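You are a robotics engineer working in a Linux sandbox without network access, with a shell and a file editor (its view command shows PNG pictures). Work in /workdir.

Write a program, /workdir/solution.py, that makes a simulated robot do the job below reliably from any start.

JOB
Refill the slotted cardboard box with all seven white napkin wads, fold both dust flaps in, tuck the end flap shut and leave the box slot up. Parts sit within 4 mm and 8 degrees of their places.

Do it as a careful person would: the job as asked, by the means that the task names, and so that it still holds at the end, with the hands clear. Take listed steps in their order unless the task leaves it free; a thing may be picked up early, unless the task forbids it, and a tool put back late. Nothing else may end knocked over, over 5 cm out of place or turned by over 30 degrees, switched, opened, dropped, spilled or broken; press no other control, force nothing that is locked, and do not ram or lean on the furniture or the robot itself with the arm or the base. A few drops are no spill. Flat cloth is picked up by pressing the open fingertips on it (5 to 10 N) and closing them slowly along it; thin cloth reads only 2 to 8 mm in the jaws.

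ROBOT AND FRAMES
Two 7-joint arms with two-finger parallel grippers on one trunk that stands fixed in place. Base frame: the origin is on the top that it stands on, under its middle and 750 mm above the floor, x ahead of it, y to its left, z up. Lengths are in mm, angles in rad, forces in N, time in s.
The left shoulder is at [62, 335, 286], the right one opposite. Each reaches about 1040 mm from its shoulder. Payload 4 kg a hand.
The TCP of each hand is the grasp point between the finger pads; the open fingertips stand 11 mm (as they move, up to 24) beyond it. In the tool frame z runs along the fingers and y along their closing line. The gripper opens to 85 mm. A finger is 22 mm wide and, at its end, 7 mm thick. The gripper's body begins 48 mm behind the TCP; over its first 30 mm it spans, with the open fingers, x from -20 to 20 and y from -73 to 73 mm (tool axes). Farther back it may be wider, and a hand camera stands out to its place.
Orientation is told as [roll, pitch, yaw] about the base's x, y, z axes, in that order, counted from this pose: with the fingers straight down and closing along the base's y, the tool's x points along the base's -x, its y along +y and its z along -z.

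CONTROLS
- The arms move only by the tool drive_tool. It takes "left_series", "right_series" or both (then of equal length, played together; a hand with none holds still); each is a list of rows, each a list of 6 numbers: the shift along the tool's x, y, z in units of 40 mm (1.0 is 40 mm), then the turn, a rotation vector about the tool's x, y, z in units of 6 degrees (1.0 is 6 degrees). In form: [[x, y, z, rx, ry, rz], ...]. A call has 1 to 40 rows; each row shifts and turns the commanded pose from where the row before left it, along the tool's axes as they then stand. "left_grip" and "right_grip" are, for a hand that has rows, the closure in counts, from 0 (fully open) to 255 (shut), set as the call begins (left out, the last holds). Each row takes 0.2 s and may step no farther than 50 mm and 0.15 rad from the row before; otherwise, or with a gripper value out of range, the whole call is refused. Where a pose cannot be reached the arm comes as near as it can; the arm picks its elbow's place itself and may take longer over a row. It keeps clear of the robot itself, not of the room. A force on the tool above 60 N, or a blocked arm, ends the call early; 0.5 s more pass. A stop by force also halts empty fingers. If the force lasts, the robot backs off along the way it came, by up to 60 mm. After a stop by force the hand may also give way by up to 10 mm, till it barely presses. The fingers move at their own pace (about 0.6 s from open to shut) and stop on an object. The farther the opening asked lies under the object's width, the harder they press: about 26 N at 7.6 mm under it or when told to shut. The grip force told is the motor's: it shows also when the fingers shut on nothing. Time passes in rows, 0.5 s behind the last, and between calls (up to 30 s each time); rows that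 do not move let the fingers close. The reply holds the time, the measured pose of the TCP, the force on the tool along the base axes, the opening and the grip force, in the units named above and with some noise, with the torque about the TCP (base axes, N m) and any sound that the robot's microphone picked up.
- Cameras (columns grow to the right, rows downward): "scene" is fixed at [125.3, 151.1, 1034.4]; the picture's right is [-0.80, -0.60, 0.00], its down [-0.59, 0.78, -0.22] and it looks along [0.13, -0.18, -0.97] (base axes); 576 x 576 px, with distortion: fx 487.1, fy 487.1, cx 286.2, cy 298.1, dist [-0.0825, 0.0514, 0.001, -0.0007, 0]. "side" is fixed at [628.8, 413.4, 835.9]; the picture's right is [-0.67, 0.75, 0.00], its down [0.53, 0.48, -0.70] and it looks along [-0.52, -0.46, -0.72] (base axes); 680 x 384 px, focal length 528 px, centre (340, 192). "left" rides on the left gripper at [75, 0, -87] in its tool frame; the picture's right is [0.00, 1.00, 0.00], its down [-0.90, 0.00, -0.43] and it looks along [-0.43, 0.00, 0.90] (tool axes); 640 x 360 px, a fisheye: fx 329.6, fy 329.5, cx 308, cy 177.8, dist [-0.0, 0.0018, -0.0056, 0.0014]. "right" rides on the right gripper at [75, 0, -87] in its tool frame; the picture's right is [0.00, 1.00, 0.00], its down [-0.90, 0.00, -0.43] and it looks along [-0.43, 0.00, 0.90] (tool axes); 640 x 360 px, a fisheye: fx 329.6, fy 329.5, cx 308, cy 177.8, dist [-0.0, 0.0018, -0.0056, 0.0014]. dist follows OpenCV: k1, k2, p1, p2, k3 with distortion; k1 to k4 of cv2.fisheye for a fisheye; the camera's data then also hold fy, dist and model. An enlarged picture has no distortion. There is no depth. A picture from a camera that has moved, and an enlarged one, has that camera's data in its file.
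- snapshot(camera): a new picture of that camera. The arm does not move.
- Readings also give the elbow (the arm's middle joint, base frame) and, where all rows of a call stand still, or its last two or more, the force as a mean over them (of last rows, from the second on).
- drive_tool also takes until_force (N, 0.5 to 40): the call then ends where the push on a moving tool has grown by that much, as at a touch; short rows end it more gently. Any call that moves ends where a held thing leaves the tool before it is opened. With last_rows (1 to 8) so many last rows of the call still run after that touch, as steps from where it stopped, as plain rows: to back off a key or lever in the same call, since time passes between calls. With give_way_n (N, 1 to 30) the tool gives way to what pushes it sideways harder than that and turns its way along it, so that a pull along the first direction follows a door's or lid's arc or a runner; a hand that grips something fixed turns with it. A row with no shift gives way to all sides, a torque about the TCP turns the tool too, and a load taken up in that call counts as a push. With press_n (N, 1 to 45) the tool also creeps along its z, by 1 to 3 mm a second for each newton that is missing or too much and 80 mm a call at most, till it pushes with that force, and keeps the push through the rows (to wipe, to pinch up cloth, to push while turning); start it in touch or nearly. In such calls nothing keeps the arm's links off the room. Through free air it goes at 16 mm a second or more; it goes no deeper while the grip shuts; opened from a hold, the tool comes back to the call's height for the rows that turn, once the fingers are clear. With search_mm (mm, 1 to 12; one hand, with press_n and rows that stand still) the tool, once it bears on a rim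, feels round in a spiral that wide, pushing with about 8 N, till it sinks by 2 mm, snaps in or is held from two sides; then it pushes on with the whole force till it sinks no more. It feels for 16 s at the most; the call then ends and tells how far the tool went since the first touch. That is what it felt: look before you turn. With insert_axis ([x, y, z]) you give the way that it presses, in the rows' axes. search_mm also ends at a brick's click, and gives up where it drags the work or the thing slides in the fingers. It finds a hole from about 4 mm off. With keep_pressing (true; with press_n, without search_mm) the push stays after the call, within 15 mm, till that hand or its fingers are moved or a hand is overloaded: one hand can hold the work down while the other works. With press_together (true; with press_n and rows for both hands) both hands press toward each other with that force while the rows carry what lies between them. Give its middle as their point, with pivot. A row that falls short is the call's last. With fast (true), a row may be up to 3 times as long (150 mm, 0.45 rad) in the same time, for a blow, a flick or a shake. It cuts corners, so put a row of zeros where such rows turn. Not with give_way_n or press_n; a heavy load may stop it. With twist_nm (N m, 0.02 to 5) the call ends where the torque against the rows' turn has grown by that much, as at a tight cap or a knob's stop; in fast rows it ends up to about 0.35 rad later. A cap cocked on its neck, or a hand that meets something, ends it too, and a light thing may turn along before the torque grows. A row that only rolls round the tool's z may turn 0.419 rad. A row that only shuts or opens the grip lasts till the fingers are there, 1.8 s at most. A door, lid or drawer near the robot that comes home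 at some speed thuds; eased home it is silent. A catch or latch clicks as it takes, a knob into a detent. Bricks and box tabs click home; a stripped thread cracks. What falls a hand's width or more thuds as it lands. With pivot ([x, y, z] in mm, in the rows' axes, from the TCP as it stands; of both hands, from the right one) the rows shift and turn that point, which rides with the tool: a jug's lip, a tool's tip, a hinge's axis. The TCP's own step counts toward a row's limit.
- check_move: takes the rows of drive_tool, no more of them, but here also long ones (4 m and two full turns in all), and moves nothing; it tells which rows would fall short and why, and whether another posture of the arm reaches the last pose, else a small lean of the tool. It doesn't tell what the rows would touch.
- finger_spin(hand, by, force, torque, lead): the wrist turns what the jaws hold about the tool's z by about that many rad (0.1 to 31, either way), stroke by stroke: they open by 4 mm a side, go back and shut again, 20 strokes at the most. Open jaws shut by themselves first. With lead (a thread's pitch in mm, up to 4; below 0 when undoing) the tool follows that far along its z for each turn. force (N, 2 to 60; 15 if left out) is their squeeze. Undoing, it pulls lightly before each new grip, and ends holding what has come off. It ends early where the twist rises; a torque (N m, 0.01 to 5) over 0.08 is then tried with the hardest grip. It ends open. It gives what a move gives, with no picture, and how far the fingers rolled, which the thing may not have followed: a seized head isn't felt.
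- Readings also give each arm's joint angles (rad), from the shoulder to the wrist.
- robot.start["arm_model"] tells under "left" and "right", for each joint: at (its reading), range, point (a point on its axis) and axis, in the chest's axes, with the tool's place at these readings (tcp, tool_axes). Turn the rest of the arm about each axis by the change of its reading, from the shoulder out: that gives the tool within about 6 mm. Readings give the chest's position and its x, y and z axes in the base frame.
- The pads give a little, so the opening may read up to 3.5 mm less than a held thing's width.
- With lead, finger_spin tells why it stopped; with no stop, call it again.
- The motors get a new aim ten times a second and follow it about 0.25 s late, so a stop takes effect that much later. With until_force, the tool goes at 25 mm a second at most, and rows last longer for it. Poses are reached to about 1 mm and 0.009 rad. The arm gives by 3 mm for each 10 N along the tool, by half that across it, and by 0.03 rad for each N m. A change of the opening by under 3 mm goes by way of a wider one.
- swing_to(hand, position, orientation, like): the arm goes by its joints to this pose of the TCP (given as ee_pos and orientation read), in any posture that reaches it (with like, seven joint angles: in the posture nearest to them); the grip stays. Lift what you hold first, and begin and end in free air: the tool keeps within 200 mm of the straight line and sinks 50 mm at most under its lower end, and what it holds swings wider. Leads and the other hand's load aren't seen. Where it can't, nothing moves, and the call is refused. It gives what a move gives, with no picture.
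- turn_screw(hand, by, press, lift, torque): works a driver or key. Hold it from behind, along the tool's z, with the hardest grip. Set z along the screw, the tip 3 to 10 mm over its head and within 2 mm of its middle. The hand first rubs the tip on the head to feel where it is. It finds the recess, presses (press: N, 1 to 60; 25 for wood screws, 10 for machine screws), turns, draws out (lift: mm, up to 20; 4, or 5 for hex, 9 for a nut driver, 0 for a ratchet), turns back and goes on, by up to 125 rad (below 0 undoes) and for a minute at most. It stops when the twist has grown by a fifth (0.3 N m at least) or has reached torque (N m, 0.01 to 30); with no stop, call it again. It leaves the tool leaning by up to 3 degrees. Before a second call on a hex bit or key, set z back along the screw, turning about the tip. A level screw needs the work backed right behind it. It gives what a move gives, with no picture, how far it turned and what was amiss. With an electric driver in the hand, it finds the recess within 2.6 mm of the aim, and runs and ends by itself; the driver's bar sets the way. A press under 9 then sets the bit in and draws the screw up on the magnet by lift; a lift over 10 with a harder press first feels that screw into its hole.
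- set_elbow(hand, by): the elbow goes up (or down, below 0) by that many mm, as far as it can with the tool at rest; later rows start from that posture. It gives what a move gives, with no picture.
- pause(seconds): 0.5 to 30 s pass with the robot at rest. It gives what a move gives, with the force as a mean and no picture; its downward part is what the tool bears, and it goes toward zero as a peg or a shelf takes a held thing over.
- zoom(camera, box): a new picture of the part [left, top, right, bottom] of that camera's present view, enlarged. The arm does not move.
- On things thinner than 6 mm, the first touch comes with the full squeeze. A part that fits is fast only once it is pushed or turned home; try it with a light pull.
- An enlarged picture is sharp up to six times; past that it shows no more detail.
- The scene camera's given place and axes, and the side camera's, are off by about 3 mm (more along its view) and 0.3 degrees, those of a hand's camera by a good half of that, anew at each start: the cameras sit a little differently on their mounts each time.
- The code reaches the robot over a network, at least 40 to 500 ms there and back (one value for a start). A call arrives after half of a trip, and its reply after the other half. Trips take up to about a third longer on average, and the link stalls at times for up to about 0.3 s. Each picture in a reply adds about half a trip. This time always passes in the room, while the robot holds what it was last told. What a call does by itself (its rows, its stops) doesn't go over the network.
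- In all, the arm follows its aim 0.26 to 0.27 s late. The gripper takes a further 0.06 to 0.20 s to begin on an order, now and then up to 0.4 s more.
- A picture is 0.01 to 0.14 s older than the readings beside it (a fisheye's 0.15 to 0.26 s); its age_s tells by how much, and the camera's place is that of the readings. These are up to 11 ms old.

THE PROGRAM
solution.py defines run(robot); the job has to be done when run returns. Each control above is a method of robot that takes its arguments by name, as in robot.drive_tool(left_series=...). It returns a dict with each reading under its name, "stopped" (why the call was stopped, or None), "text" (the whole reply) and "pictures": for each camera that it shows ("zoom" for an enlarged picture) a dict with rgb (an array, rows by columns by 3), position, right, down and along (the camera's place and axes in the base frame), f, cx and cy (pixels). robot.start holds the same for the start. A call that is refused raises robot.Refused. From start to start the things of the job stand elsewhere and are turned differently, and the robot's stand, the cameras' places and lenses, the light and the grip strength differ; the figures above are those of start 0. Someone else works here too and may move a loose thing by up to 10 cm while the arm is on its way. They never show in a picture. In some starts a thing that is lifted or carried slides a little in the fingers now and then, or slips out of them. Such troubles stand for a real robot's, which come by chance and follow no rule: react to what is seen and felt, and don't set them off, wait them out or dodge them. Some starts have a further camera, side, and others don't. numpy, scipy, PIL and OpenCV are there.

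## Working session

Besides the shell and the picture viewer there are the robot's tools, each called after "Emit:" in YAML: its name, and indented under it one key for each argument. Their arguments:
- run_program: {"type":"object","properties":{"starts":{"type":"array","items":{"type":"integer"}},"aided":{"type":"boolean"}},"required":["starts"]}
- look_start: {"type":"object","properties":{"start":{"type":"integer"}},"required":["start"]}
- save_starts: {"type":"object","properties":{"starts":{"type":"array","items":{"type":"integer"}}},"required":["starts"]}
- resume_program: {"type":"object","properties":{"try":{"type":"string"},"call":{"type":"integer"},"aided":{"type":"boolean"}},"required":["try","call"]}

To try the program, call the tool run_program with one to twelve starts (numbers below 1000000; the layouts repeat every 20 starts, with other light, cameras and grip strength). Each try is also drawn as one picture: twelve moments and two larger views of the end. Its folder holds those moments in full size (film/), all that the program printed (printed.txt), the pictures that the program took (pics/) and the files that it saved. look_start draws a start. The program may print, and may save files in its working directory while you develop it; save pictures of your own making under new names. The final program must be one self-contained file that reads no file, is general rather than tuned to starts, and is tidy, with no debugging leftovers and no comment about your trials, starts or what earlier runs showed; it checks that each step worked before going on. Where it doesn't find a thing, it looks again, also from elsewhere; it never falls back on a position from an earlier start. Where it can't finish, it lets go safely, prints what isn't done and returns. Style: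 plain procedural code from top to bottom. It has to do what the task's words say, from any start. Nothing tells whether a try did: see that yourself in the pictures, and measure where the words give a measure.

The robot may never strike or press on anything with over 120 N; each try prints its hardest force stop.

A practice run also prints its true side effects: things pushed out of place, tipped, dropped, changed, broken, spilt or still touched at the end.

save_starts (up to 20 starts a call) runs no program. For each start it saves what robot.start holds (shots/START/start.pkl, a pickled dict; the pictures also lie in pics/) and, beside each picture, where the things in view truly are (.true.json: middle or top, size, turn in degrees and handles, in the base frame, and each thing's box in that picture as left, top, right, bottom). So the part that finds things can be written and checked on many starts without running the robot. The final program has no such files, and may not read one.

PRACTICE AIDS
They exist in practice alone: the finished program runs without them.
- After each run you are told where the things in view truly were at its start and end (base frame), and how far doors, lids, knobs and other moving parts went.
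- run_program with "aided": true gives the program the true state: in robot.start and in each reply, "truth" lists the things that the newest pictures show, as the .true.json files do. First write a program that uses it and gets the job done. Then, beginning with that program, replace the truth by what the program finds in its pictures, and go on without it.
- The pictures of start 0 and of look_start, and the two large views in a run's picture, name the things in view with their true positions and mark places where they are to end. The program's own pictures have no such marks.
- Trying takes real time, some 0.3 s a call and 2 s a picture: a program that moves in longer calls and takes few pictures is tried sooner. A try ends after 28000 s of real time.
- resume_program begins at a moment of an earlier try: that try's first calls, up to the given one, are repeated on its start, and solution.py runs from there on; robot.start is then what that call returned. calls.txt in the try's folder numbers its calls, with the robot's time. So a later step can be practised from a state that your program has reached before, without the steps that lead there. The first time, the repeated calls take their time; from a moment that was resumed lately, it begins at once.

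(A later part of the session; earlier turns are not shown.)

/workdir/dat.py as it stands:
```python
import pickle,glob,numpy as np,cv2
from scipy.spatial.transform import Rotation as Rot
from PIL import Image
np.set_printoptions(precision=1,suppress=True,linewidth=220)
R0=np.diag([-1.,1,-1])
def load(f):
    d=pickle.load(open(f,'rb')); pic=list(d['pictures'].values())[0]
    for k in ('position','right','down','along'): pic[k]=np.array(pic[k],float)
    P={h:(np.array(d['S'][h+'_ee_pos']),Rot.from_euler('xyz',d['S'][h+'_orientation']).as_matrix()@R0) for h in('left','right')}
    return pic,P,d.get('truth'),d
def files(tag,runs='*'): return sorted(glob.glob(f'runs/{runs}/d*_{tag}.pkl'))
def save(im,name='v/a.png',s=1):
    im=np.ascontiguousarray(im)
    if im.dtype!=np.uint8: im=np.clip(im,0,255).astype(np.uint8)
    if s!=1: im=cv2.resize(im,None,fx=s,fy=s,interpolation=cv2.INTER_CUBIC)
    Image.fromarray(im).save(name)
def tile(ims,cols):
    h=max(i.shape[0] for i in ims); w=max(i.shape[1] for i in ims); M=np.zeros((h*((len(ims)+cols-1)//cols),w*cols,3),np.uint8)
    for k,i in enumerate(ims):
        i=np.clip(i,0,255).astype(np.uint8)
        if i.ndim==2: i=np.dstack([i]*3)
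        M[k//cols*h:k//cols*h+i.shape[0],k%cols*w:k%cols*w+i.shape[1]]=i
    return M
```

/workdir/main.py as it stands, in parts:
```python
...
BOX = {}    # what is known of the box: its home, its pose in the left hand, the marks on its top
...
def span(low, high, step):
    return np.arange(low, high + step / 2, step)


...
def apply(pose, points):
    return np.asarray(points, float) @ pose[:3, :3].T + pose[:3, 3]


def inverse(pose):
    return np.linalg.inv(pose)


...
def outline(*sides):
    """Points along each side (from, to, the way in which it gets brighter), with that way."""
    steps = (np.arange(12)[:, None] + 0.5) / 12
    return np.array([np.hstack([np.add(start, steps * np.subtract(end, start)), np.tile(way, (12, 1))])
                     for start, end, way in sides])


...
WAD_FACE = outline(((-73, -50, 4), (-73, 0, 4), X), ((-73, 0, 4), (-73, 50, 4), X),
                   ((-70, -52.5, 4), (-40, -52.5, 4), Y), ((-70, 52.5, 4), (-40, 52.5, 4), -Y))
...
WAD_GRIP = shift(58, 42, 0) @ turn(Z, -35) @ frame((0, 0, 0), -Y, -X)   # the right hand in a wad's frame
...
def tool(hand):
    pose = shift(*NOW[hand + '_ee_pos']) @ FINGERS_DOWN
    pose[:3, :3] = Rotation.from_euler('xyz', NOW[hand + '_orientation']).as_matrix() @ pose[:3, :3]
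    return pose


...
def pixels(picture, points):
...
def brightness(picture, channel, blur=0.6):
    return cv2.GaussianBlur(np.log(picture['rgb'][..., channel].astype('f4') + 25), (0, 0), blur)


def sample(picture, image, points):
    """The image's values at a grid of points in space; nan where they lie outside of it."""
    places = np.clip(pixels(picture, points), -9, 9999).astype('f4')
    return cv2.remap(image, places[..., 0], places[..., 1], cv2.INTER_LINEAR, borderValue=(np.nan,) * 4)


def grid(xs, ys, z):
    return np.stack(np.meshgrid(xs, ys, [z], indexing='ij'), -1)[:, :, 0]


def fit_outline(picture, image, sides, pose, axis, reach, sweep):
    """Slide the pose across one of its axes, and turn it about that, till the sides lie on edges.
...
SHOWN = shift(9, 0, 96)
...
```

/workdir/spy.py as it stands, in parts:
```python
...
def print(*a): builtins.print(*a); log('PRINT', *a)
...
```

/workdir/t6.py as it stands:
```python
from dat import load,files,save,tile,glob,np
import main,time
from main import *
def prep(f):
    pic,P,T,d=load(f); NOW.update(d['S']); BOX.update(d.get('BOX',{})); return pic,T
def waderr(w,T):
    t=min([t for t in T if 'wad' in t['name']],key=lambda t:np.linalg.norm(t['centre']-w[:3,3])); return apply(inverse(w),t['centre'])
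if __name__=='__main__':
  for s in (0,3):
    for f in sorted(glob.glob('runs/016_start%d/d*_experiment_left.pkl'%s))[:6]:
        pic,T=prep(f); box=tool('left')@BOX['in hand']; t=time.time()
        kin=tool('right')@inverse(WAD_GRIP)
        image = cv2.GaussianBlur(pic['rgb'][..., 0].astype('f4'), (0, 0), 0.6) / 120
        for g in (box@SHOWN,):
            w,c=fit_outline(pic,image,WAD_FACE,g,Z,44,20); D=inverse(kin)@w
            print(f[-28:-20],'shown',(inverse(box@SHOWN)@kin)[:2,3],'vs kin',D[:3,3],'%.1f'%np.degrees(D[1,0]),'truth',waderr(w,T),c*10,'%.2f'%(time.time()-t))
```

```bash
cd /workdir && ls runs/017_start2 | head -100; cat runs/017_start2/log.txt; cat runs/017_start2/calls.txt | tail -60
```

```text
calls.txt
d001_find_box_scene.pkl
d002_find_box_side.pkl
d003_find_box_left.pkl
d005_find_box_left.pkl
d007_find_box_left.pkl
d010_grip_box_left.pkl
d015_find_wad_right.pkl
d020_held_box_left.pkl
d024_check_grip_left.pkl
d028_put_wad_in_right.pkl
d032_find_wad_right.pkl
d037_held_box_left.pkl
d041_check_grip_left.pkl
d045_put_wad_in_right.pkl
d049_find_wad_right.pkl
d054_held_box_left.pkl
d058_check_grip_left.pkl
d062_put_wad_in_right.pkl
d066_find_wad_right.pkl
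d071_held_box_left.pkl
d075_check_grip_left.pkl
d079_put_wad_in_right.pkl
d083_find_wad_right.pkl
d088_held_box_left.pkl
d092_check_grip_left.pkl
d096_put_wad_in_right.pkl
d100_find_wad_right.pkl
d105_held_box_left.pkl
d109_check_grip_left.pkl
d113_put_wad_in_right.pkl
d117_find_wad_right.pkl
d122_held_box_left.pkl
d126_check_grip_left.pkl
d130_put_wad_in_right.pkl
d132_held_box_left.pkl
d134_fold_dust_flaps_right.pkl
d141_fold_dust_flaps_right.pkl
d147_fold_dust_flaps_right.pkl
d148_held_box_left.pkl
d155_tuck_end_flap_right.pkl
d158_held_box_left.pkl
d162_run_left.pkl
film
film.png
log.txt
pics
printed.txt
solution.py
  5 #5 measure_box c [1.9 1.7 0. ] hinge [1.9 2.5 0. ] [7.6 7.  8.  6.4 8.6 7. ]
  7 #7 measure_box c [2.6 1.9 0. ] hinge [2.7 2.8 0. ] [7.3 6.4 4.5 6.4 7.  5.9]
 40 #20 track_box moved [-0.1  0.2 -0.4] [ 0.1 -0.1 -0.2] c [0.7 1.4 0.6] hinge [0.5 2.  0. ] gap 47.9 40.3 bo 62 fr 110 re 110 tu 45
 48 #24 measure_held_wad off [-1.3 -4.7] -2.0 err [1.9 4.8 0.6] yaw 2.7 [7.4 3.2 7.  0. ]
 83 #41 measure_held_wad off [-0.5 -2.5] -2.0 err [1.5 4.9 0.2] yaw 3.3 [8.  3.6 8.5 0.1]
118 #58 measure_held_wad off [-1.8 -2.3] -0.7 err [2.6 3.9 0.2] yaw 0.7 [8.4 0.6 6.4 0. ]
154 #75 measure_held_wad off [ 2.  -5.2] -1.5 err [ 1.4  4.7 -0.2] yaw 2.6 [7.9 5.8 6.9 0. ]
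190 #92 measure_held_wad off [ 0.5 -4.6] -1.2 err [1.3 4.7 0.7] yaw 1.8 [9.2 6.1 7.2 0.1]
227 #109 measure_held_wad off [-7.1 -2.8] -2.5 err [2.1 2.  0.5] yaw 0.7 [8.9 0.3 9.  0.1]
264 #126 measure_held_wad off [-0.5 -4.5] -2.0 err [1.4 3.5 0.6] yaw 2.9 [8.2 6.  9.7 0. ]
278 #132 track_box moved [-0.2 -0.1 -0.4] [-0.1  0.1  0. ] c [0.5 2.1 0.5] hinge [1.1 3.2 0.6] gap 47.9 40.7 bo 66 fr 106 re 106 tu 45
287 #136 fold_dust_flaps r [282. 165. 211.] F [ 0.2 -0.7 -0.3] gap 0.0   heard: thud
316 #147 fold_dust_flaps None bo 44 fr 16 re 16 tu 45
316 #148 track_box moved [ 0.2 -0.   0.3] [ 0.1 -0.2 -0.1] c [0.4 2.  0.6] hinge [0.4 2.6 1. ] gap 47.9 40.2 bo 44 fr 16 re 16 tu 45
322 #151 tuck_end_flap r [252. 189. 214.] F [1.9 3.2 3.5] gap 21.9   
332 #153 tuck_end_flap r [259. 196. 212.] F [-1.  -2.2  5.2] gap 20.3   heard: thud
340 #156 tuck_end_flap None bo -0 fr 2 re 2 tu 3
345 #158 track_box moved [-0.   0.6 -1.2] [0.4 0.4 0.1] c [0.5 1.4 0.9] hinge [0.8 1.6 1.2] gap 47.8 38.3 bo -0 fr 2 re 2 tu 3
352 END bo -0 fr 2 re 2 tu 3
103 215.3 s drive_tool
104 218.0 s drive_tool
105 218.1 s snapshot
106 224.2 s drive_tool
107 225.4 s drive_tool
108 226.8 s drive_tool
109 227.0 s snapshot
110 229.2 s drive_tool
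111 233.5 s drive_tool
112 235.1 s drive_tool
113 235.2 s snapshot
114 241.2 s drive_tool
115 243.4 s swing_to
116 246.1 s drive_tool
117 246.2 s snapshot
118 247.3 s drive_tool
119 250.4 s drive_tool
120 252.2 s drive_tool
121 254.8 s drive_tool
122 255.0 s snapshot
123 261.2 s drive_tool
124 262.4 s drive_tool
125 263.9 s drive_tool
126 264.0 s snapshot
127 266.2 s drive_tool
128 270.5 s drive_tool
129 272.3 s drive_tool
130 272.4 s snapshot
131 278.5 s drive_tool
132 278.7 s snapshot
133 283.6 s drive_tool
134 283.7 s snapshot
135 286.8 s drive_tool
136 291.1 s drive_tool
137 293.9 s drive_tool
138 297.2 s drive_tool
139 301.4 s drive_tool
140 304.3 s drive_tool
141 304.4 s snapshot
142 305.9 s drive_tool
143 308.1 s drive_tool
144 310.4 s drive_tool
145 312.0 s drive_tool
146 315.6 s drive_tool
147 315.8 s snapshot
148 316.0 s snapshot
149 319.7 s drive_tool
150 321.9 s drive_tool
151 330.3 s drive_tool
152 331.8 s drive_tool
153 334.0 s drive_tool
154 336.2 s drive_tool
155 336.4 s snapshot
156 339.5 s drive_tool
157 345.1 s drive_tool
158 345.3 s snapshot
159 347.6 s drive_tool
160 349.4 s drive_tool
161 351.9 s drive_tool
162 352.0 s snapshot
```

```bash
cd /workdir && cat > t7.py <<'E'
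from t6 import *
R='runs/017_start2/'
names=['d024_check_grip_left','d028_put_wad_in_right','d037_held_box_left','d130_put_wad_in_right','d132_held_box_left','d134_fold_dust_flaps_right','d141_fold_dust_flaps_right','d147_fold_dust_flaps_right','d148_held_box_left','d155_tuck_end_flap_right','d158_held_box_left','d162_run_left']
ims=[]
for n in names:
    pic,T=prep(R+n+'.pkl'); im=pic['rgb'].copy(); cv2.putText(im,n,(5,15),0,0.5,(0,255,0),1); ims.append(im)
save(tile(ims,3))
E
python3 t7.py
```

```text
(no output)
```

View /workdir/v/a.png

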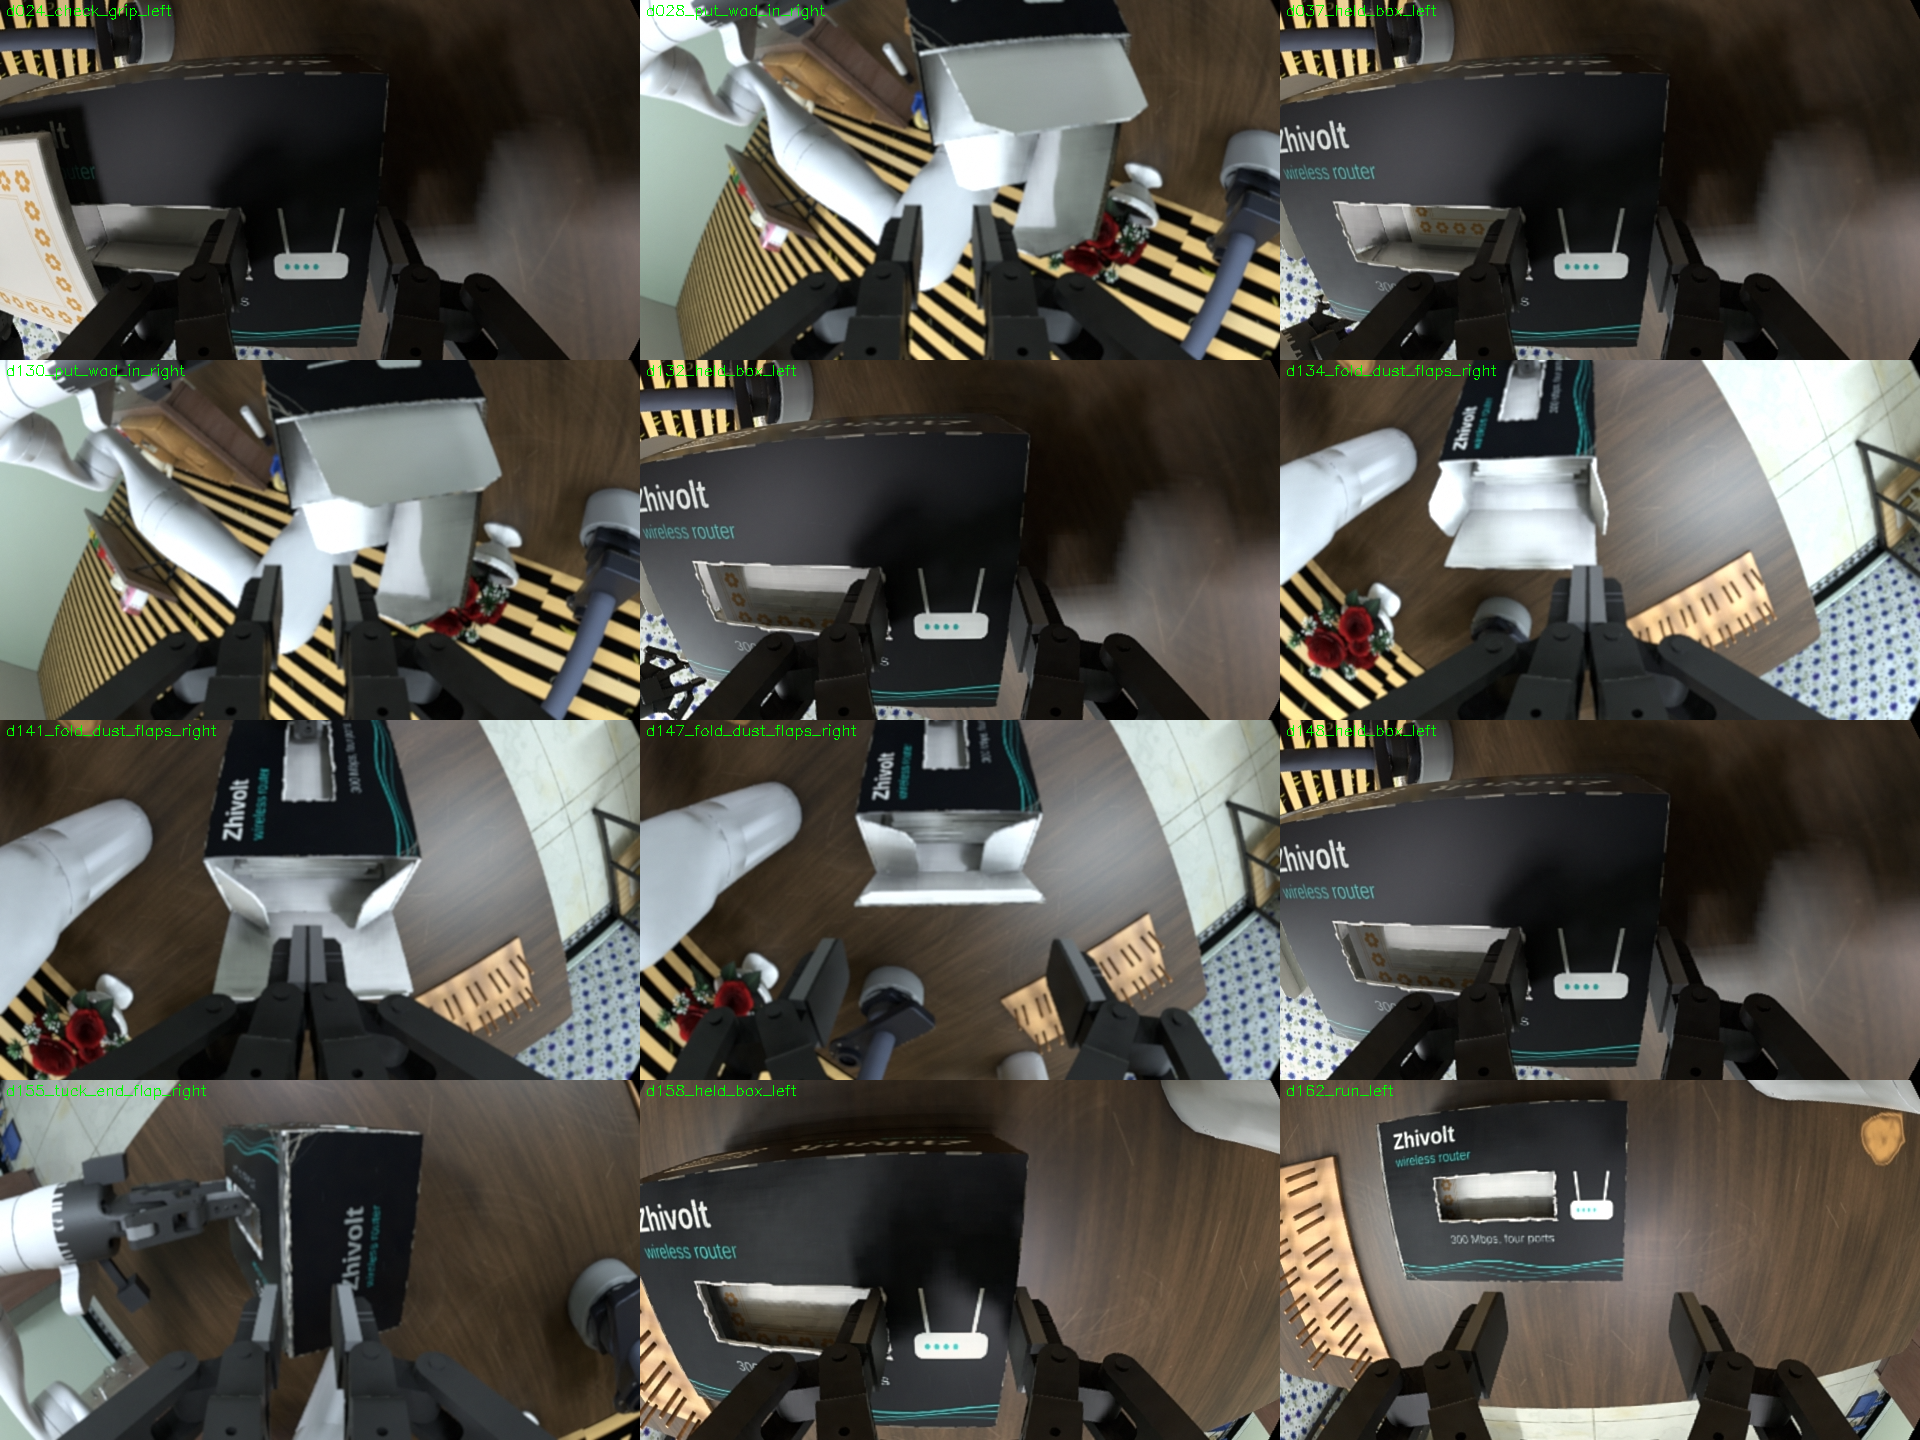

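```bash
cd /workdir && grep -h "measure_box" runs/017_start*/log.txt | cut -c1-120; cat > t8.py <<'E'
from t6 import *
def fit(picture, image, sides, pose, axis, reach, sweep):
    w,_=fit_outline(picture,image,sides,pose,axis,reach,sweep)
    off=1.5*np.array([[-1], [-0.4], [0.4], [1]])
    pr=(sides[..., None, :3] + off * sides[..., None, 3:]).reshape(len(sides),-1,3)
    s=sample(picture,image,apply(w,pr)).reshape(len(sides),-1,4); c=s[...,2:].mean(-1)-s[...,:2].mean(-1)
    return w,np.array([np.median(x[np.isfinite(x)]) if np.isfinite(x).sum()>2 else 0 for x in c])
V={'face':(WAD_FACE,'lin'),
 'sil':(outline(((-74,-50,-4),(-74,-20,-4),X),((-74,20,-4),(-74,50,-4),X),((-72,-53,-4),(-52,-53,-4),Y)),'log'),
 'both':(outline(((-74,-50,-4),(-74,-5,-4),X),((-74,-50,4),(-74,0,4),X),((-74,0,4),(-74,50,4),X),((-72,-53,-4),(-52,-53,-4),Y)),'log'),
 'sil2':(outline(((-74,-50,-4),(-74,0,-4),X),((-74,0,-4),(-74,50,-4),X),((-72,-53,-4),(-52,-53,-4),Y),((-72,53,4),(-52,53,4),-Y)),'log')}
import warnings; warnings.simplefilter('ignore')
for f in sorted(glob.glob('runs/017_start*/d*_check_grip_left.pkl')):
    pic,T=prep(f); kin=tool('right')@inverse(WAD_GRIP); out=f[14:20]
    t=min([t for t in T if 'wad' in t['name']],key=lambda t:np.linalg.norm(t['centre']-kin[:3,3]))
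    def err(w): return '%5.1f %5.1f %5.1f'%(*waderr(w,T)[:2],(t['yaw'] - np.degrees(np.arctan2(w[1, 0], w[0, 0])) + 90) % 180 - 90)
    out+=' kin '+err(kin)
    for n,(sd,k) in V.items():
        im=brightness(pic,0) if k=='log' else cv2.GaussianBlur(pic['rgb'][..., 0].astype('f4'), (0, 0), 0.6) / 120
        w,c=fit(pic,im,sd,kin,Z,44,20); out+=' | '+err(w)+' '+''.join('%2d'%min(9,x*10) for x in c)
    print(out)
E
python3 t8.py
```

```text
  6 #5 measure_box c [-1.5  0.2 -0. ] hinge [-1.5  0.7 -0. ] [5.7 7.  3.  5.5 5.7 4.7]
  8 #7 measure_box None [ 7.5  3.5 -1.7  2.5  8.   7.8]
 15 #13 measure_box c [-1.5  0.3  0. ] hinge [-1.5  0.4  0. ] [7.1 5.9 4.3 4.9 4.9 3.7]
 17 #15 measure_box None [ 6.2  4.9 -2.8  3.8  8.6  7.6]
 24 #21 measure_box c [-1.8 -0.1 -0. ] hinge [-1.7 -0.3 -0. ] [7.1 6.5 3.7 5.3 5.9 3.5]
 26 #23 measure_box None [ 7.3  4.7 -2.5  2.9  8.6  7.7]
 33 #29 measure_box c [-1.5  0.3  0. ] hinge [-1.5  0.4  0. ] [7.  6.4 4.6 5.6 5.5 3.6]
 35 #31 measure_box None [ 7.2  4.7 -1.6  3.5  8.7  7.6]
 42 #37 measure_box c [-1.8  0.1 -0. ] hinge [-1.7  0.6 -0. ] [7.1 6.  3.5 5.8 5.3 4.1]
 44 #39 measure_box None [ 6.5  4.3 -3.1  4.5  8.9  6.3]
 52 #45 measure_box c [-1.6  0.   0. ] hinge [-1.5  0.9  0. ] [6.2 5.7 5.  5.4 4.4 4.2]
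 54 #47 measure_box None [ 6.5  3.5 -5.1  4.4  8.8  6.6]
  5 #5 measure_box c [1.9 1.7 0. ] hinge [1.9 2.5 0. ] [7.6 7.  8.  6.4 8.6 7. ]
  7 #7 measure_box c [2.6 1.9 0. ] hinge [2.7 2.8 0. ] [7.3 6.4 4.5 6.4 7.  5.9]
  4 #5 measure_box c [ 0.5 -0.  -0. ] hinge [ 0.5  0.5 -0. ] [4.3 4.8 4.8 4.6 8.3 6. ]
  6 #7 measure_box c [ 0.2 -0.5 -0. ] hinge [ 0.3 -0.  -0. ] [4.4 5.2 4.2 3.4 6.  5. ]
  5 #5 measure_box c [ 3.5 -1.   0. ] hinge [ 3.5 -0.1  0. ] [5.  5.8 6.4 5.2 7.5 5.9]
  7 #7 measure_box c [ 3.2 -1.8  0. ] hinge [ 3.3 -1.7  0. ] [6.5 5.2 7.6 3.8 7.6 5.9]
  5 #5 measure_box c [2.3 2.3 0. ] hinge [2.4 3.6 0. ] [7.  7.1 7.8 5.3 7.6 5.8]
  7 #7 measure_box c [2.3 2.5 0. ] hinge [2.4 3.8 0. ] [6.8 6.2 7.9 5.3 7.2 5.5]
  5 #5 measure_box c [2.4 3.3 0. ] hinge [2.4 4.2 0. ] [7.  6.  8.9 5.5 8.2 6.2]
  6 #7 measure_box c [2.1 2.8 0. ] hinge [2.2 3.7 0. ] [6.7 5.5 7.7 5.2 7.6 6.5]
2/d024 kin   0.8   0.0  -0.4 |   1.9   4.8   2.7  7 3 7 0 |  -6.7   0.3  -0.4  6 0 9 |   2.1  -0.0  -0.8  5 6 1 9 |  -7.0   0.5  -0.1  6 4 9 0
2/d041 kin   1.1   2.4   0.2 |   1.5   4.9   3.3  8 3 8 0 |  -7.7   1.7   1.4  6 0 9 |   1.7  -0.1  -1.4  5 6 3 9 |  -7.7   1.7   1.0  6 4 9 0
2/d058 kin   0.9   1.5  -0.5 |   2.6   3.9   0.7  8 0 7 0 |  -6.7   0.6  -0.1  6 0 8 |   2.9  -0.8  -2.4  2 6 1 9 |  -6.8   1.1   0.3  6 4 9 0
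2/d075 kin   3.5  -0.5   0.3 |   1.4   4.7   2.6  7 5 7 0 |  -7.4   1.0   1.1  6 2 9 |   1.5  -0.2  -0.5  5 6 3 9 |  -7.5   0.5   0.7  5 4 9 0
2/d092 kin   1.9   0.0  -0.2 |   1.3   4.7   1.8  9 6 7 0 |  -7.8   1.1   0.6  6 2 9 |   1.1   0.2  -1.0  5 5 3 9 |  -7.6   0.8   0.2  5 4 9 0
2/d109 kin  -4.8  -0.9  -3.2 |   2.1   2.0   0.7  8 0 9 0 |  -6.5   1.1   0.3  6 0 9 |   2.2  -0.5  -2.0  6 6 1 9 |  -6.6   1.2   0.3  6 4 9 0
2/d126 kin   1.0  -1.0  -0.3 |   1.4   3.5   2.9  8 6 9 0 |   0.6   0.6   0.5  8 0 9 |   1.3  -0.3  -0.7  6 6 3 9 |  -7.8   1.6   1.7  6 4 9 0
3/d024 kin   0.0   0.3   0.1 |  -3.0   1.1   2.0  7 3 8 0 | -12.9  -0.2   0.9  5 2 7 |  -3.0  -1.1  -1.1  4 5 3 7 | -13.0   1.4   3.6  4 3 7 0
3/d041 kin  -0.6   1.5  -0.2 |  -2.9   2.1   3.2  7 2 8 0 | -12.2  -0.3   0.1  5 0 7 |  -3.2  -0.2   0.1  5 5 3 6 | -12.1  -0.5  -0.2  5 4 7 0
3/d058 kin   1.7   0.5  -0.4 |  -2.3   0.9   1.9  7 3 9 0 | -12.2  -0.2   0.7  5 2 6 |  -2.7  -1.0  -0.8  2 5 3 6 | -12.5   1.9   4.2  4 3 6 0
3/d077 kin   1.1  -0.2   0.2 |  -2.6   0.1   1.4  8 7 9 0 |  -3.2  -0.4   0.6  7 0 9 |  -3.2  -0.2   0.6  5 5 4 8 | -12.1   0.0   1.4  5 4 9 0
3/d094 kin   1.6  -0.8  -0.5 |  -2.4   1.7   0.3  8 6 6 0 | -12.6  -0.0   1.9  5 3 7 |  -2.8  -1.6  -0.9  4 5 2 7 | -12.6   0.4   2.3  5 3 7 0
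3/d111 kin  -7.0   2.6  -4.8 |  -2.4   0.1   0.7  8 0 8 0 | -12.1   1.0   3.0  5 0 9 |  -2.7  -0.8  -0.1  2 5 0 9 | -11.4   0.1   1.5  5 2 9 0
3/d113 kin  -6.6   1.9  -4.9 |  -2.3   0.7   2.1  7 4 9 0 | -11.9  -0.1   0.5  5 2 8 |  -2.8  -0.5  -0.3  6 5 3 8 | -12.3   2.4   4.4  4 2 7 0
3/d130 kin  -9.2   5.8  -8.3 |  -1.6  -1.0  -0.1  8 0 8 0 |  -9.6  -1.9  -0.5  5 0 9 |  -2.6  -0.7   1.0  2 5 0 9 | -10.1  -1.2   0.2  5 1 9 0
3/d132 kin -10.0   6.4  -8.2 |  -3.0   1.3   1.6  7 3 8 0 | -12.4   0.8   1.6  5 2 7 |  -2.9  -0.3  -0.4  5 5 3 8 | -13.0   2.1   3.5  4 3 7 0
4/d024 kin   0.4   0.7  -1.0 |   1.4  -0.4   0.9  8 4 8 0 |  -8.4  -0.7   1.7  5 2 8 |   1.2  -2.4  -1.4  2 5 1 7 |  -8.9   0.3   2.9  5 3 9 0
4/d041 kin  -6.3   3.0  -7.3 |   2.3  -1.8  -0.3  8 0 8 0 |  -7.9   0.5   4.0  6 0 9 |   1.9  -2.6  -1.1  0 6 0 9 |  -6.2  -1.9   0.1  5 1 9 0
4/d043 kin  -6.7   2.7  -7.3 |   1.5  -2.2  -0.3  8 7 8 0 |  -4.9   6.0  11.3  5 4 5 |   1.1  -3.0  -1.1  3 5 4 8 |  -8.8  -1.2   1.6  5 4 7 0
4/d045 kin  -6.0   2.9  -7.2 |   2.2   0.1  -0.2  8 7 8 0 |   1.2  -1.7  -0.2  8 0 9 |   1.3  -1.8  -0.2  7 5 4 9 |  -7.9  -0.8   1.8  5 4 9 0
4/d047 kin  -6.6   3.5  -7.2 |   1.3  -1.0   1.3  8 6 7 0 |  -8.8  -1.1   0.2  5 4 8 |   1.0  -2.2  -1.0  7 5 4 8 |  -8.8  -0.1   2.1  4 4 8 0
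4/d064 kin   1.3  -0.1  -0.4 |   1.1  -0.3   2.8  7 3 7 0 |  -8.4  -1.8   0.8  5 3 7 |   0.8  -2.6  -0.4  5 5 3 7 |  -8.9  -1.1   2.0  5 4 7 0
4/d081 kin   1.7  -5.9   5.9 |   0.5  -1.4   0.5  8 7 9 0 |  -0.1  -1.4   0.5  7 1 9 |   0.1  -1.5   0.1  7 6 4 9 |  -9.5  -1.5   0.9  5 4 9 1
4/d083 kin   1.8  -6.0   5.5 |   0.5  -1.4   0.8  8 7 7 0 |  -0.5  -1.5  -0.4  7 1 9 |  -0.0  -1.7  -0.8  7 6 4 9 | -10.0  -2.0  -0.0  5 4 9 1
4/d085 kin   1.9  -5.9   5.9 |   0.9  -2.4   0.1  8 7 0 0 |  -0.2  -1.2   0.5  7 1 9 |   0.4  -2.2  -0.7  7 5 4 9 |  -9.8  -1.2   1.3  5 4 9 2
4/d087 kin   1.9  -6.1   5.9 |   0.7  -1.6   0.5  8 6 0 0 |  -0.0  -1.1   0.9  7 1 9 |   0.2  -1.5   0.5  7 6 4 9 |  -9.6  -1.4   2.0  5 4 9 1
5/d024 kin  -1.7   0.3  -0.5 |   1.1   2.7   1.1  4 1 4 0 |  -8.5   2.1   1.1  5 0 8 |   0.1   2.0   0.7  3 5 2 8 |  -8.2   1.8   0.7  5 4 8 0
5/d041 kin   1.0  -0.6  -0.2 |   0.7   3.0   1.7  3 1 4 0 |  -9.0   2.7   1.7  5 2 8 |   0.4   1.0  -1.0  3 5 2 8 |  -8.6   2.1   0.9  5 4 8 0
5/d043 kin   0.9   0.1   0.3 |   0.6   5.5   2.2  3 1 3 0 |  -8.8   2.1   0.3  5 0 9 |  -0.1   2.4   0.3  3 5 2 9 |  -8.8   2.1   0.3  5 4 9 0
5/d045 kin   0.9   0.1   0.3 |   0.6   5.5   2.2  3 1 4 0 |  -8.9   2.4   0.7  5 0 9 |  -0.1   2.4   0.3  2 5 2 9 |  -8.8   2.4   0.7  5 4 9 0
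5/d047 kin   0.5  -0.5   0.3 |   0.2   4.6   1.1  4 1 3 0 |  -9.6   1.8   0.7  5 0 9 |  -0.5   1.8   0.3  3 5 2 9 |  -9.5   1.8   0.7  5 4 9 0
6/d024 kin  -1.3   1.5  -0.7 |   0.6   3.9   0.9  8 2 7 0 |  -9.1   3.0  -0.3  6 0 9 |  -0.2   3.3  -0.3  6 6 3 9 |  -9.1   3.0  -0.3  5 4 9 0
6/d041 kin   0.6   0.0   0.5 |   0.7   5.9   2.4  8 3 8 0 |  -8.6   2.6   1.3  5 0 9 |   1.0   1.0  -1.1  5 6 3 9 |  -8.4   2.3   0.9  5 4 9 0
6/d043 kin   0.1   0.8  -0.1 |  -0.3   6.4   1.8  8 3 9 0 |  -1.3   3.1   0.3  9 0 9 |   0.1   0.9  -2.4  7 5 2 9 | -10.0   3.3   1.1  5 4 9 0
6/d045 kin   0.1   1.0  -0.2 |   0.0   5.9   2.2  8 3 8 0 |  -0.5   2.9  -0.6  9 0 9 |   1.0   0.4  -3.7  7 5 2 9 |  -9.4   3.7   1.0  5 4 9 0
6/d062 kin  -0.5  -0.4   0.3 |   1.5   2.1  -0.5  9 4 8 0 |  -8.4   2.9   1.1  6 0 9 |   0.5   2.0  -0.5  9 6 3 9 |  -8.3   2.9   1.1  5 4 9 0
6/d079 kin  -1.1   0.6   0.3 |   0.4   2.6  -0.0  8 3 8 0 |  -9.2   2.6   0.7  5 0 9 |  -0.7   2.7   0.7  7 5 2 9 |  -9.1   2.4   0.3  5 4 9 0
6/d096 kin  -1.4  -1.2  -0.6 |   1.1   1.4  -1.8  9 4 9 0 |  -8.7   2.1  -0.2  6 0 9 |   0.3   1.4  -1.4  7 6 3 9 |  -8.4   1.8  -0.6  5 4 9 0
6/d113 kin  -0.7  -0.6   0.2 |  -0.1   6.1   2.6  8 4 8 0 |  -1.4   3.2   2.2  9 0 9 |   0.1   1.0  -0.9  6 6 3 9 |  -9.6   3.7   3.0  5 4 9 0
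6/d130 kin  -1.5  -1.1   0.8 |  -0.1   5.5   2.8  8 3 9 0 |  -8.6   1.4  -0.0  6 0 9 |   0.1   0.9  -0.8  6 6 3 9 |  -8.5   1.1  -0.4  5 4 9 0
```

```bash
cd /workdir && cat > t8.py <<'E'
from t6 import *
def mk(a,b,plus): return outline(((-74,-50,-4),(-74,-5,-4),X),((a,-50,4),(a,0,4),X),((a,0,4),(a,50,4),X),((-72,-53,-4),(-54,-53,-4),Y),*[((-72,53,4),(-54,53,4),-Y)]*plus)
V={'a':mk(-74,0,1),'b':mk(-73,0,1),'c':mk(-72.5,0,1)}
E={n:[] for n in V}
for f in sorted(glob.glob('runs/017_start*/d*_check_grip_left.pkl'))+[f for s in (0,3) for f in sorted(glob.glob('runs/016_start%d/d*_experiment_left.pkl'%s))[:6]]:
    pic,T=prep(f); kin=tool('right')@inverse(WAD_GRIP); out=f[14:20]
    t=min([t for t in T if 'wad' in t['name']],key=lambda t:np.linalg.norm(t['centre']-kin[:3,3]))
    def err(w): return np.array([*waderr(w,T)[:2],(t['yaw'] - np.degrees(np.arctan2(w[1, 0], w[0, 0])) + 90) % 180 - 90])
    g=kin if '017' in f else tool('left')@BOX['in hand']@SHOWN
    out+=' %s'%err(g)
    for n,sd in V.items():
        w,c=fit_outline(pic,brightness(pic,0),sd,g,Z,44,20); out+=' | %s '%err(w)+''.join('%2d'%min(9,x*10) for x in c)
        if '017' in f: E[n].append([*err(w),*c])
    if '016' in f: print(out)
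np.set_printoptions(precision=2)
for n in V: e=np.array(E[n]); print(n,e.mean(0),e.std(0)[:3],np.abs(e).max(0)[:3],e.min(0)[3:])
E
python3 t8.py
```

```text
0/d025 [-2.9 -0.2 -0.9] | [-1.6 -0.7 -1.3]  6 5 2 9 0 | [-1.4 -0.7 -1.3]  6 4 2 9 0 | [-0.8 -1.6 -2.4]  6 4 2 9 0
0/d027 [ -3.2 -36.7  13. ] | [-5.2 -1.7 -1.2]  4 5 5 0 7 | [-4.9 -3.1 -3.1]  3 4 5 0 7 | [-4.6 -3.4 -3.4]  3 3 5 0 7
0/d029 [ -1.9 -71.7  -0.5] | [ -1.6 -27.4   1.8]  4 5 3 0 0 | [ -1.4 -28.6   0.6]  2 5 3 0 0 | [ -1.2 -28.9   0.2]  1 5 3 0 0
0/d031 [ -2.1 -81.   12.6] | [ -3.7 -50.4  -2.8]  4 5 0 0 0 | [ -1.8 -48.9   1.3]  4 5 0 0 0 | [ -1.6 -49.3   0.6]  1 5 0 0 1
0/d033 [-14.3  18.3  -1.6] | [-13.3  -1.5  -0. ]  6 0 0 9 0 | [-12.8  -2.   -0.4]  5 0 0 9 0 | [-12.5  -2.7  -2. ]  5 0 0 9 0
0/d035 [-16.9  43.   -0.6] | [  1.5  65.2 -14.5]  4 0 0 3 0 | [  0.3  66.3 -13.4]  3 0 0 3 0 | [ -1.2  67.5 -11.9]  2 0 0 3 0
3/d023 [-7.4 -3.8  0.2] | [-0.7 -0.   0.2]  6 6 1 9 0 | [ 1.5 -4.4 -5.7]  5 5 1 9 1 | [ 1.5 -4.4 -5.7]  5 5 2 9 1
3/d025 [ -5.2 -38.   14.2] | [ -1.  -11.1  -0.1]  6 5 5 0 1 | [ -0.4 -12.3  -1.3]  4 5 5 0 1 | [ -0.2 -12.6  -1.6]  4 5 5 0 1
3/d027 [ -6.9 -72.9   0.2] | [ -2.9 -52.4   0.6]  4 6 0 0 0 | [ -1.8 -25.5   1.8]  3 5 3 0 0 | [ -1.3 -26.6   0.6]  1 6 3 0 0
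3/d029 [ -4.6 -82.3  13.2] | [ -1.6 -51.8   2. ]  0 5 0 0 1 | [  0.2 -49.7   5.8]  2 4 0 0 1 | [  0.3 -51.4   2.3]  0 5 0 0 1
3/d031 [-19.9  17.3   1.2] | [-9.1 -0.7  0.4]  6 0 0 9 0 | [-8.8 -1.8 -1.6]  6 0 0 9 0 | [-8.7 -2.1 -1.9]  6 0 0 9 0
3/d033 [-23.2  42.9   0.2] | [-11.6  13.4   0.6]  1 0 0 6 0 | [  9.6  64.  -28.5]  2 1 0 0 4 | [ 10.1  63.7 -28.8]  2 1 0 0 4
a [-0.02 -0.27 -0.79  0.53  0.59  0.29  1.06  0.01] [1.73 1.49 1.35] [3.49 3.31 3.34] [ 0.08  0.52  0.03  0.67 -0.  ]
b [ 0.89 -1.25 -2.1   0.47  0.53  0.29  1.05  0.01] [1.71 1.55 1.17] [3.57 4.11 4.51] [ 0.06  0.46  0.03  0.65 -0.  ]
c [ 1.26 -1.62 -2.63  0.42  0.49  0.28  1.05  0.01] [1.72 1.41 1.16] [3.84 4.42 4.9 ] [ 0.08  0.4   0.02  0.64 -0.  ]
```

```bash
cd /workdir && cat > t9.py <<'E'
from t6 import *
def mk(a,b,plus): return outline(((-74,-50,-4),(-74,-5,-4),X),((a,-50,4),(a,0,4),X),((a,0,4),(a,50,4),X),((-72,-53,-4),(-54,-53,-4),Y),*[((-72,53,4),(-54,53,4),-Y)]*plus)
sd=mk(-74,0,1); ims=[]
for f in [f for s in (0,3) for f in np.array(sorted(glob.glob('runs/016_start%d/d*_experiment_left.pkl'%s)))[[0,1,2,4,5]]]:
    pic,T=prep(f); g=tool('left')@BOX['in hand']@SHOWN
    w,c=fit_outline(pic,brightness(pic,0),sd,g,Z,44,20); im=pic['rgb'].copy()
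    for p in pixels(pic,apply(w,sd[...,:3].reshape(-1,3))): cv2.circle(im,tuple(int(x) for x in p),1,(0,255,0),-1)
    ims.append(im[:,:280])
save(tile(ims,5))
E
python3 t9.py
```

```text
(no output)
```

View /workdir/v/a.png

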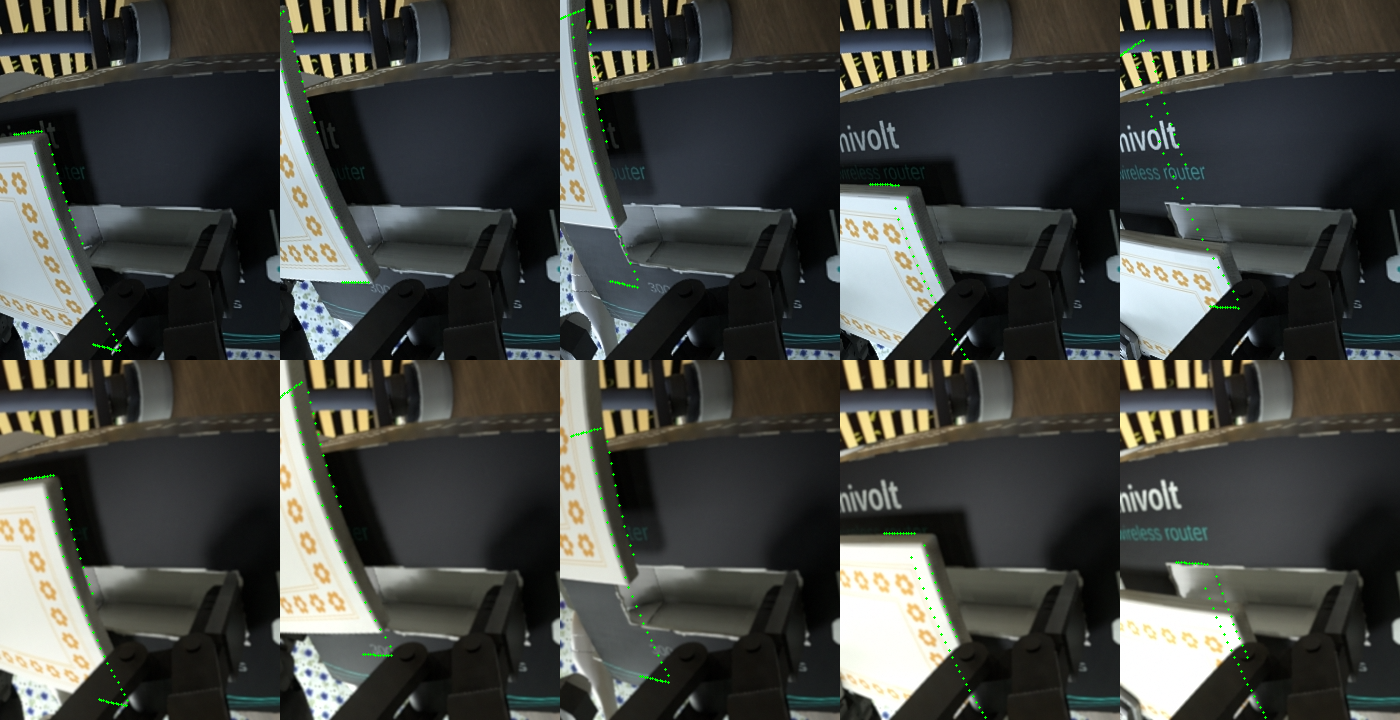

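```bash
cd /workdir && cat > t9.py <<'E'
from t6 import *
ims=[]
def orange(pic,blur=0.6): return brightness(pic,0,blur)-brightness(pic,2,blur)
for f in ['runs/017_start2/d024_check_grip_left.pkl','runs/017_start3/d024_check_grip_left.pkl','runs/017_start5/d041_check_grip_left.pkl','runs/017_start6/d062_check_grip_left.pkl']+sorted(glob.glob('runs/016_start0/d*_experiment_left.pkl'))[1:2]:
    pic,T=prep(f); kin=tool('right')@inverse(WAD_GRIP)
    pts=apply(kin,grid(span(-90,-20,0.25),span(-70,70,0.25),4))
    v=np.nan_to_num(sample(pic,pic['rgb'].astype('f4'),pts)); o=np.nan_to_num(sample(pic,orange(pic),pts))
    v=np.clip(v,0,255).astype('u1').copy()
    for x in range(-90,-19,10): cv2.line(v,(0,(x+90)*4),(8,(x+90)*4),(0,255,0)); cv2.putText(v,str(x),(10,(x+90)*4+4),0,.35,(0,255,0))
    for y in range(-70,71,10): cv2.line(v,((y+70)*4,0),((y+70)*4,8),(0,255,0)); cv2.putText(v,str(y),((y+70)*4-8,20),0,.35,(0,255,0))
    ims+=[v,128+o*150]
    print(waderr(kin,T))
save(tile(ims,2))
E
python3 t9.py
```

```text
[0.8 0.  0.6]
[ 0.   0.3 -0.3]
[ 1.  -0.6  0.5]
[-0.5 -0.4 -0. ]
[-1.8 -0.1 -0.2]
```

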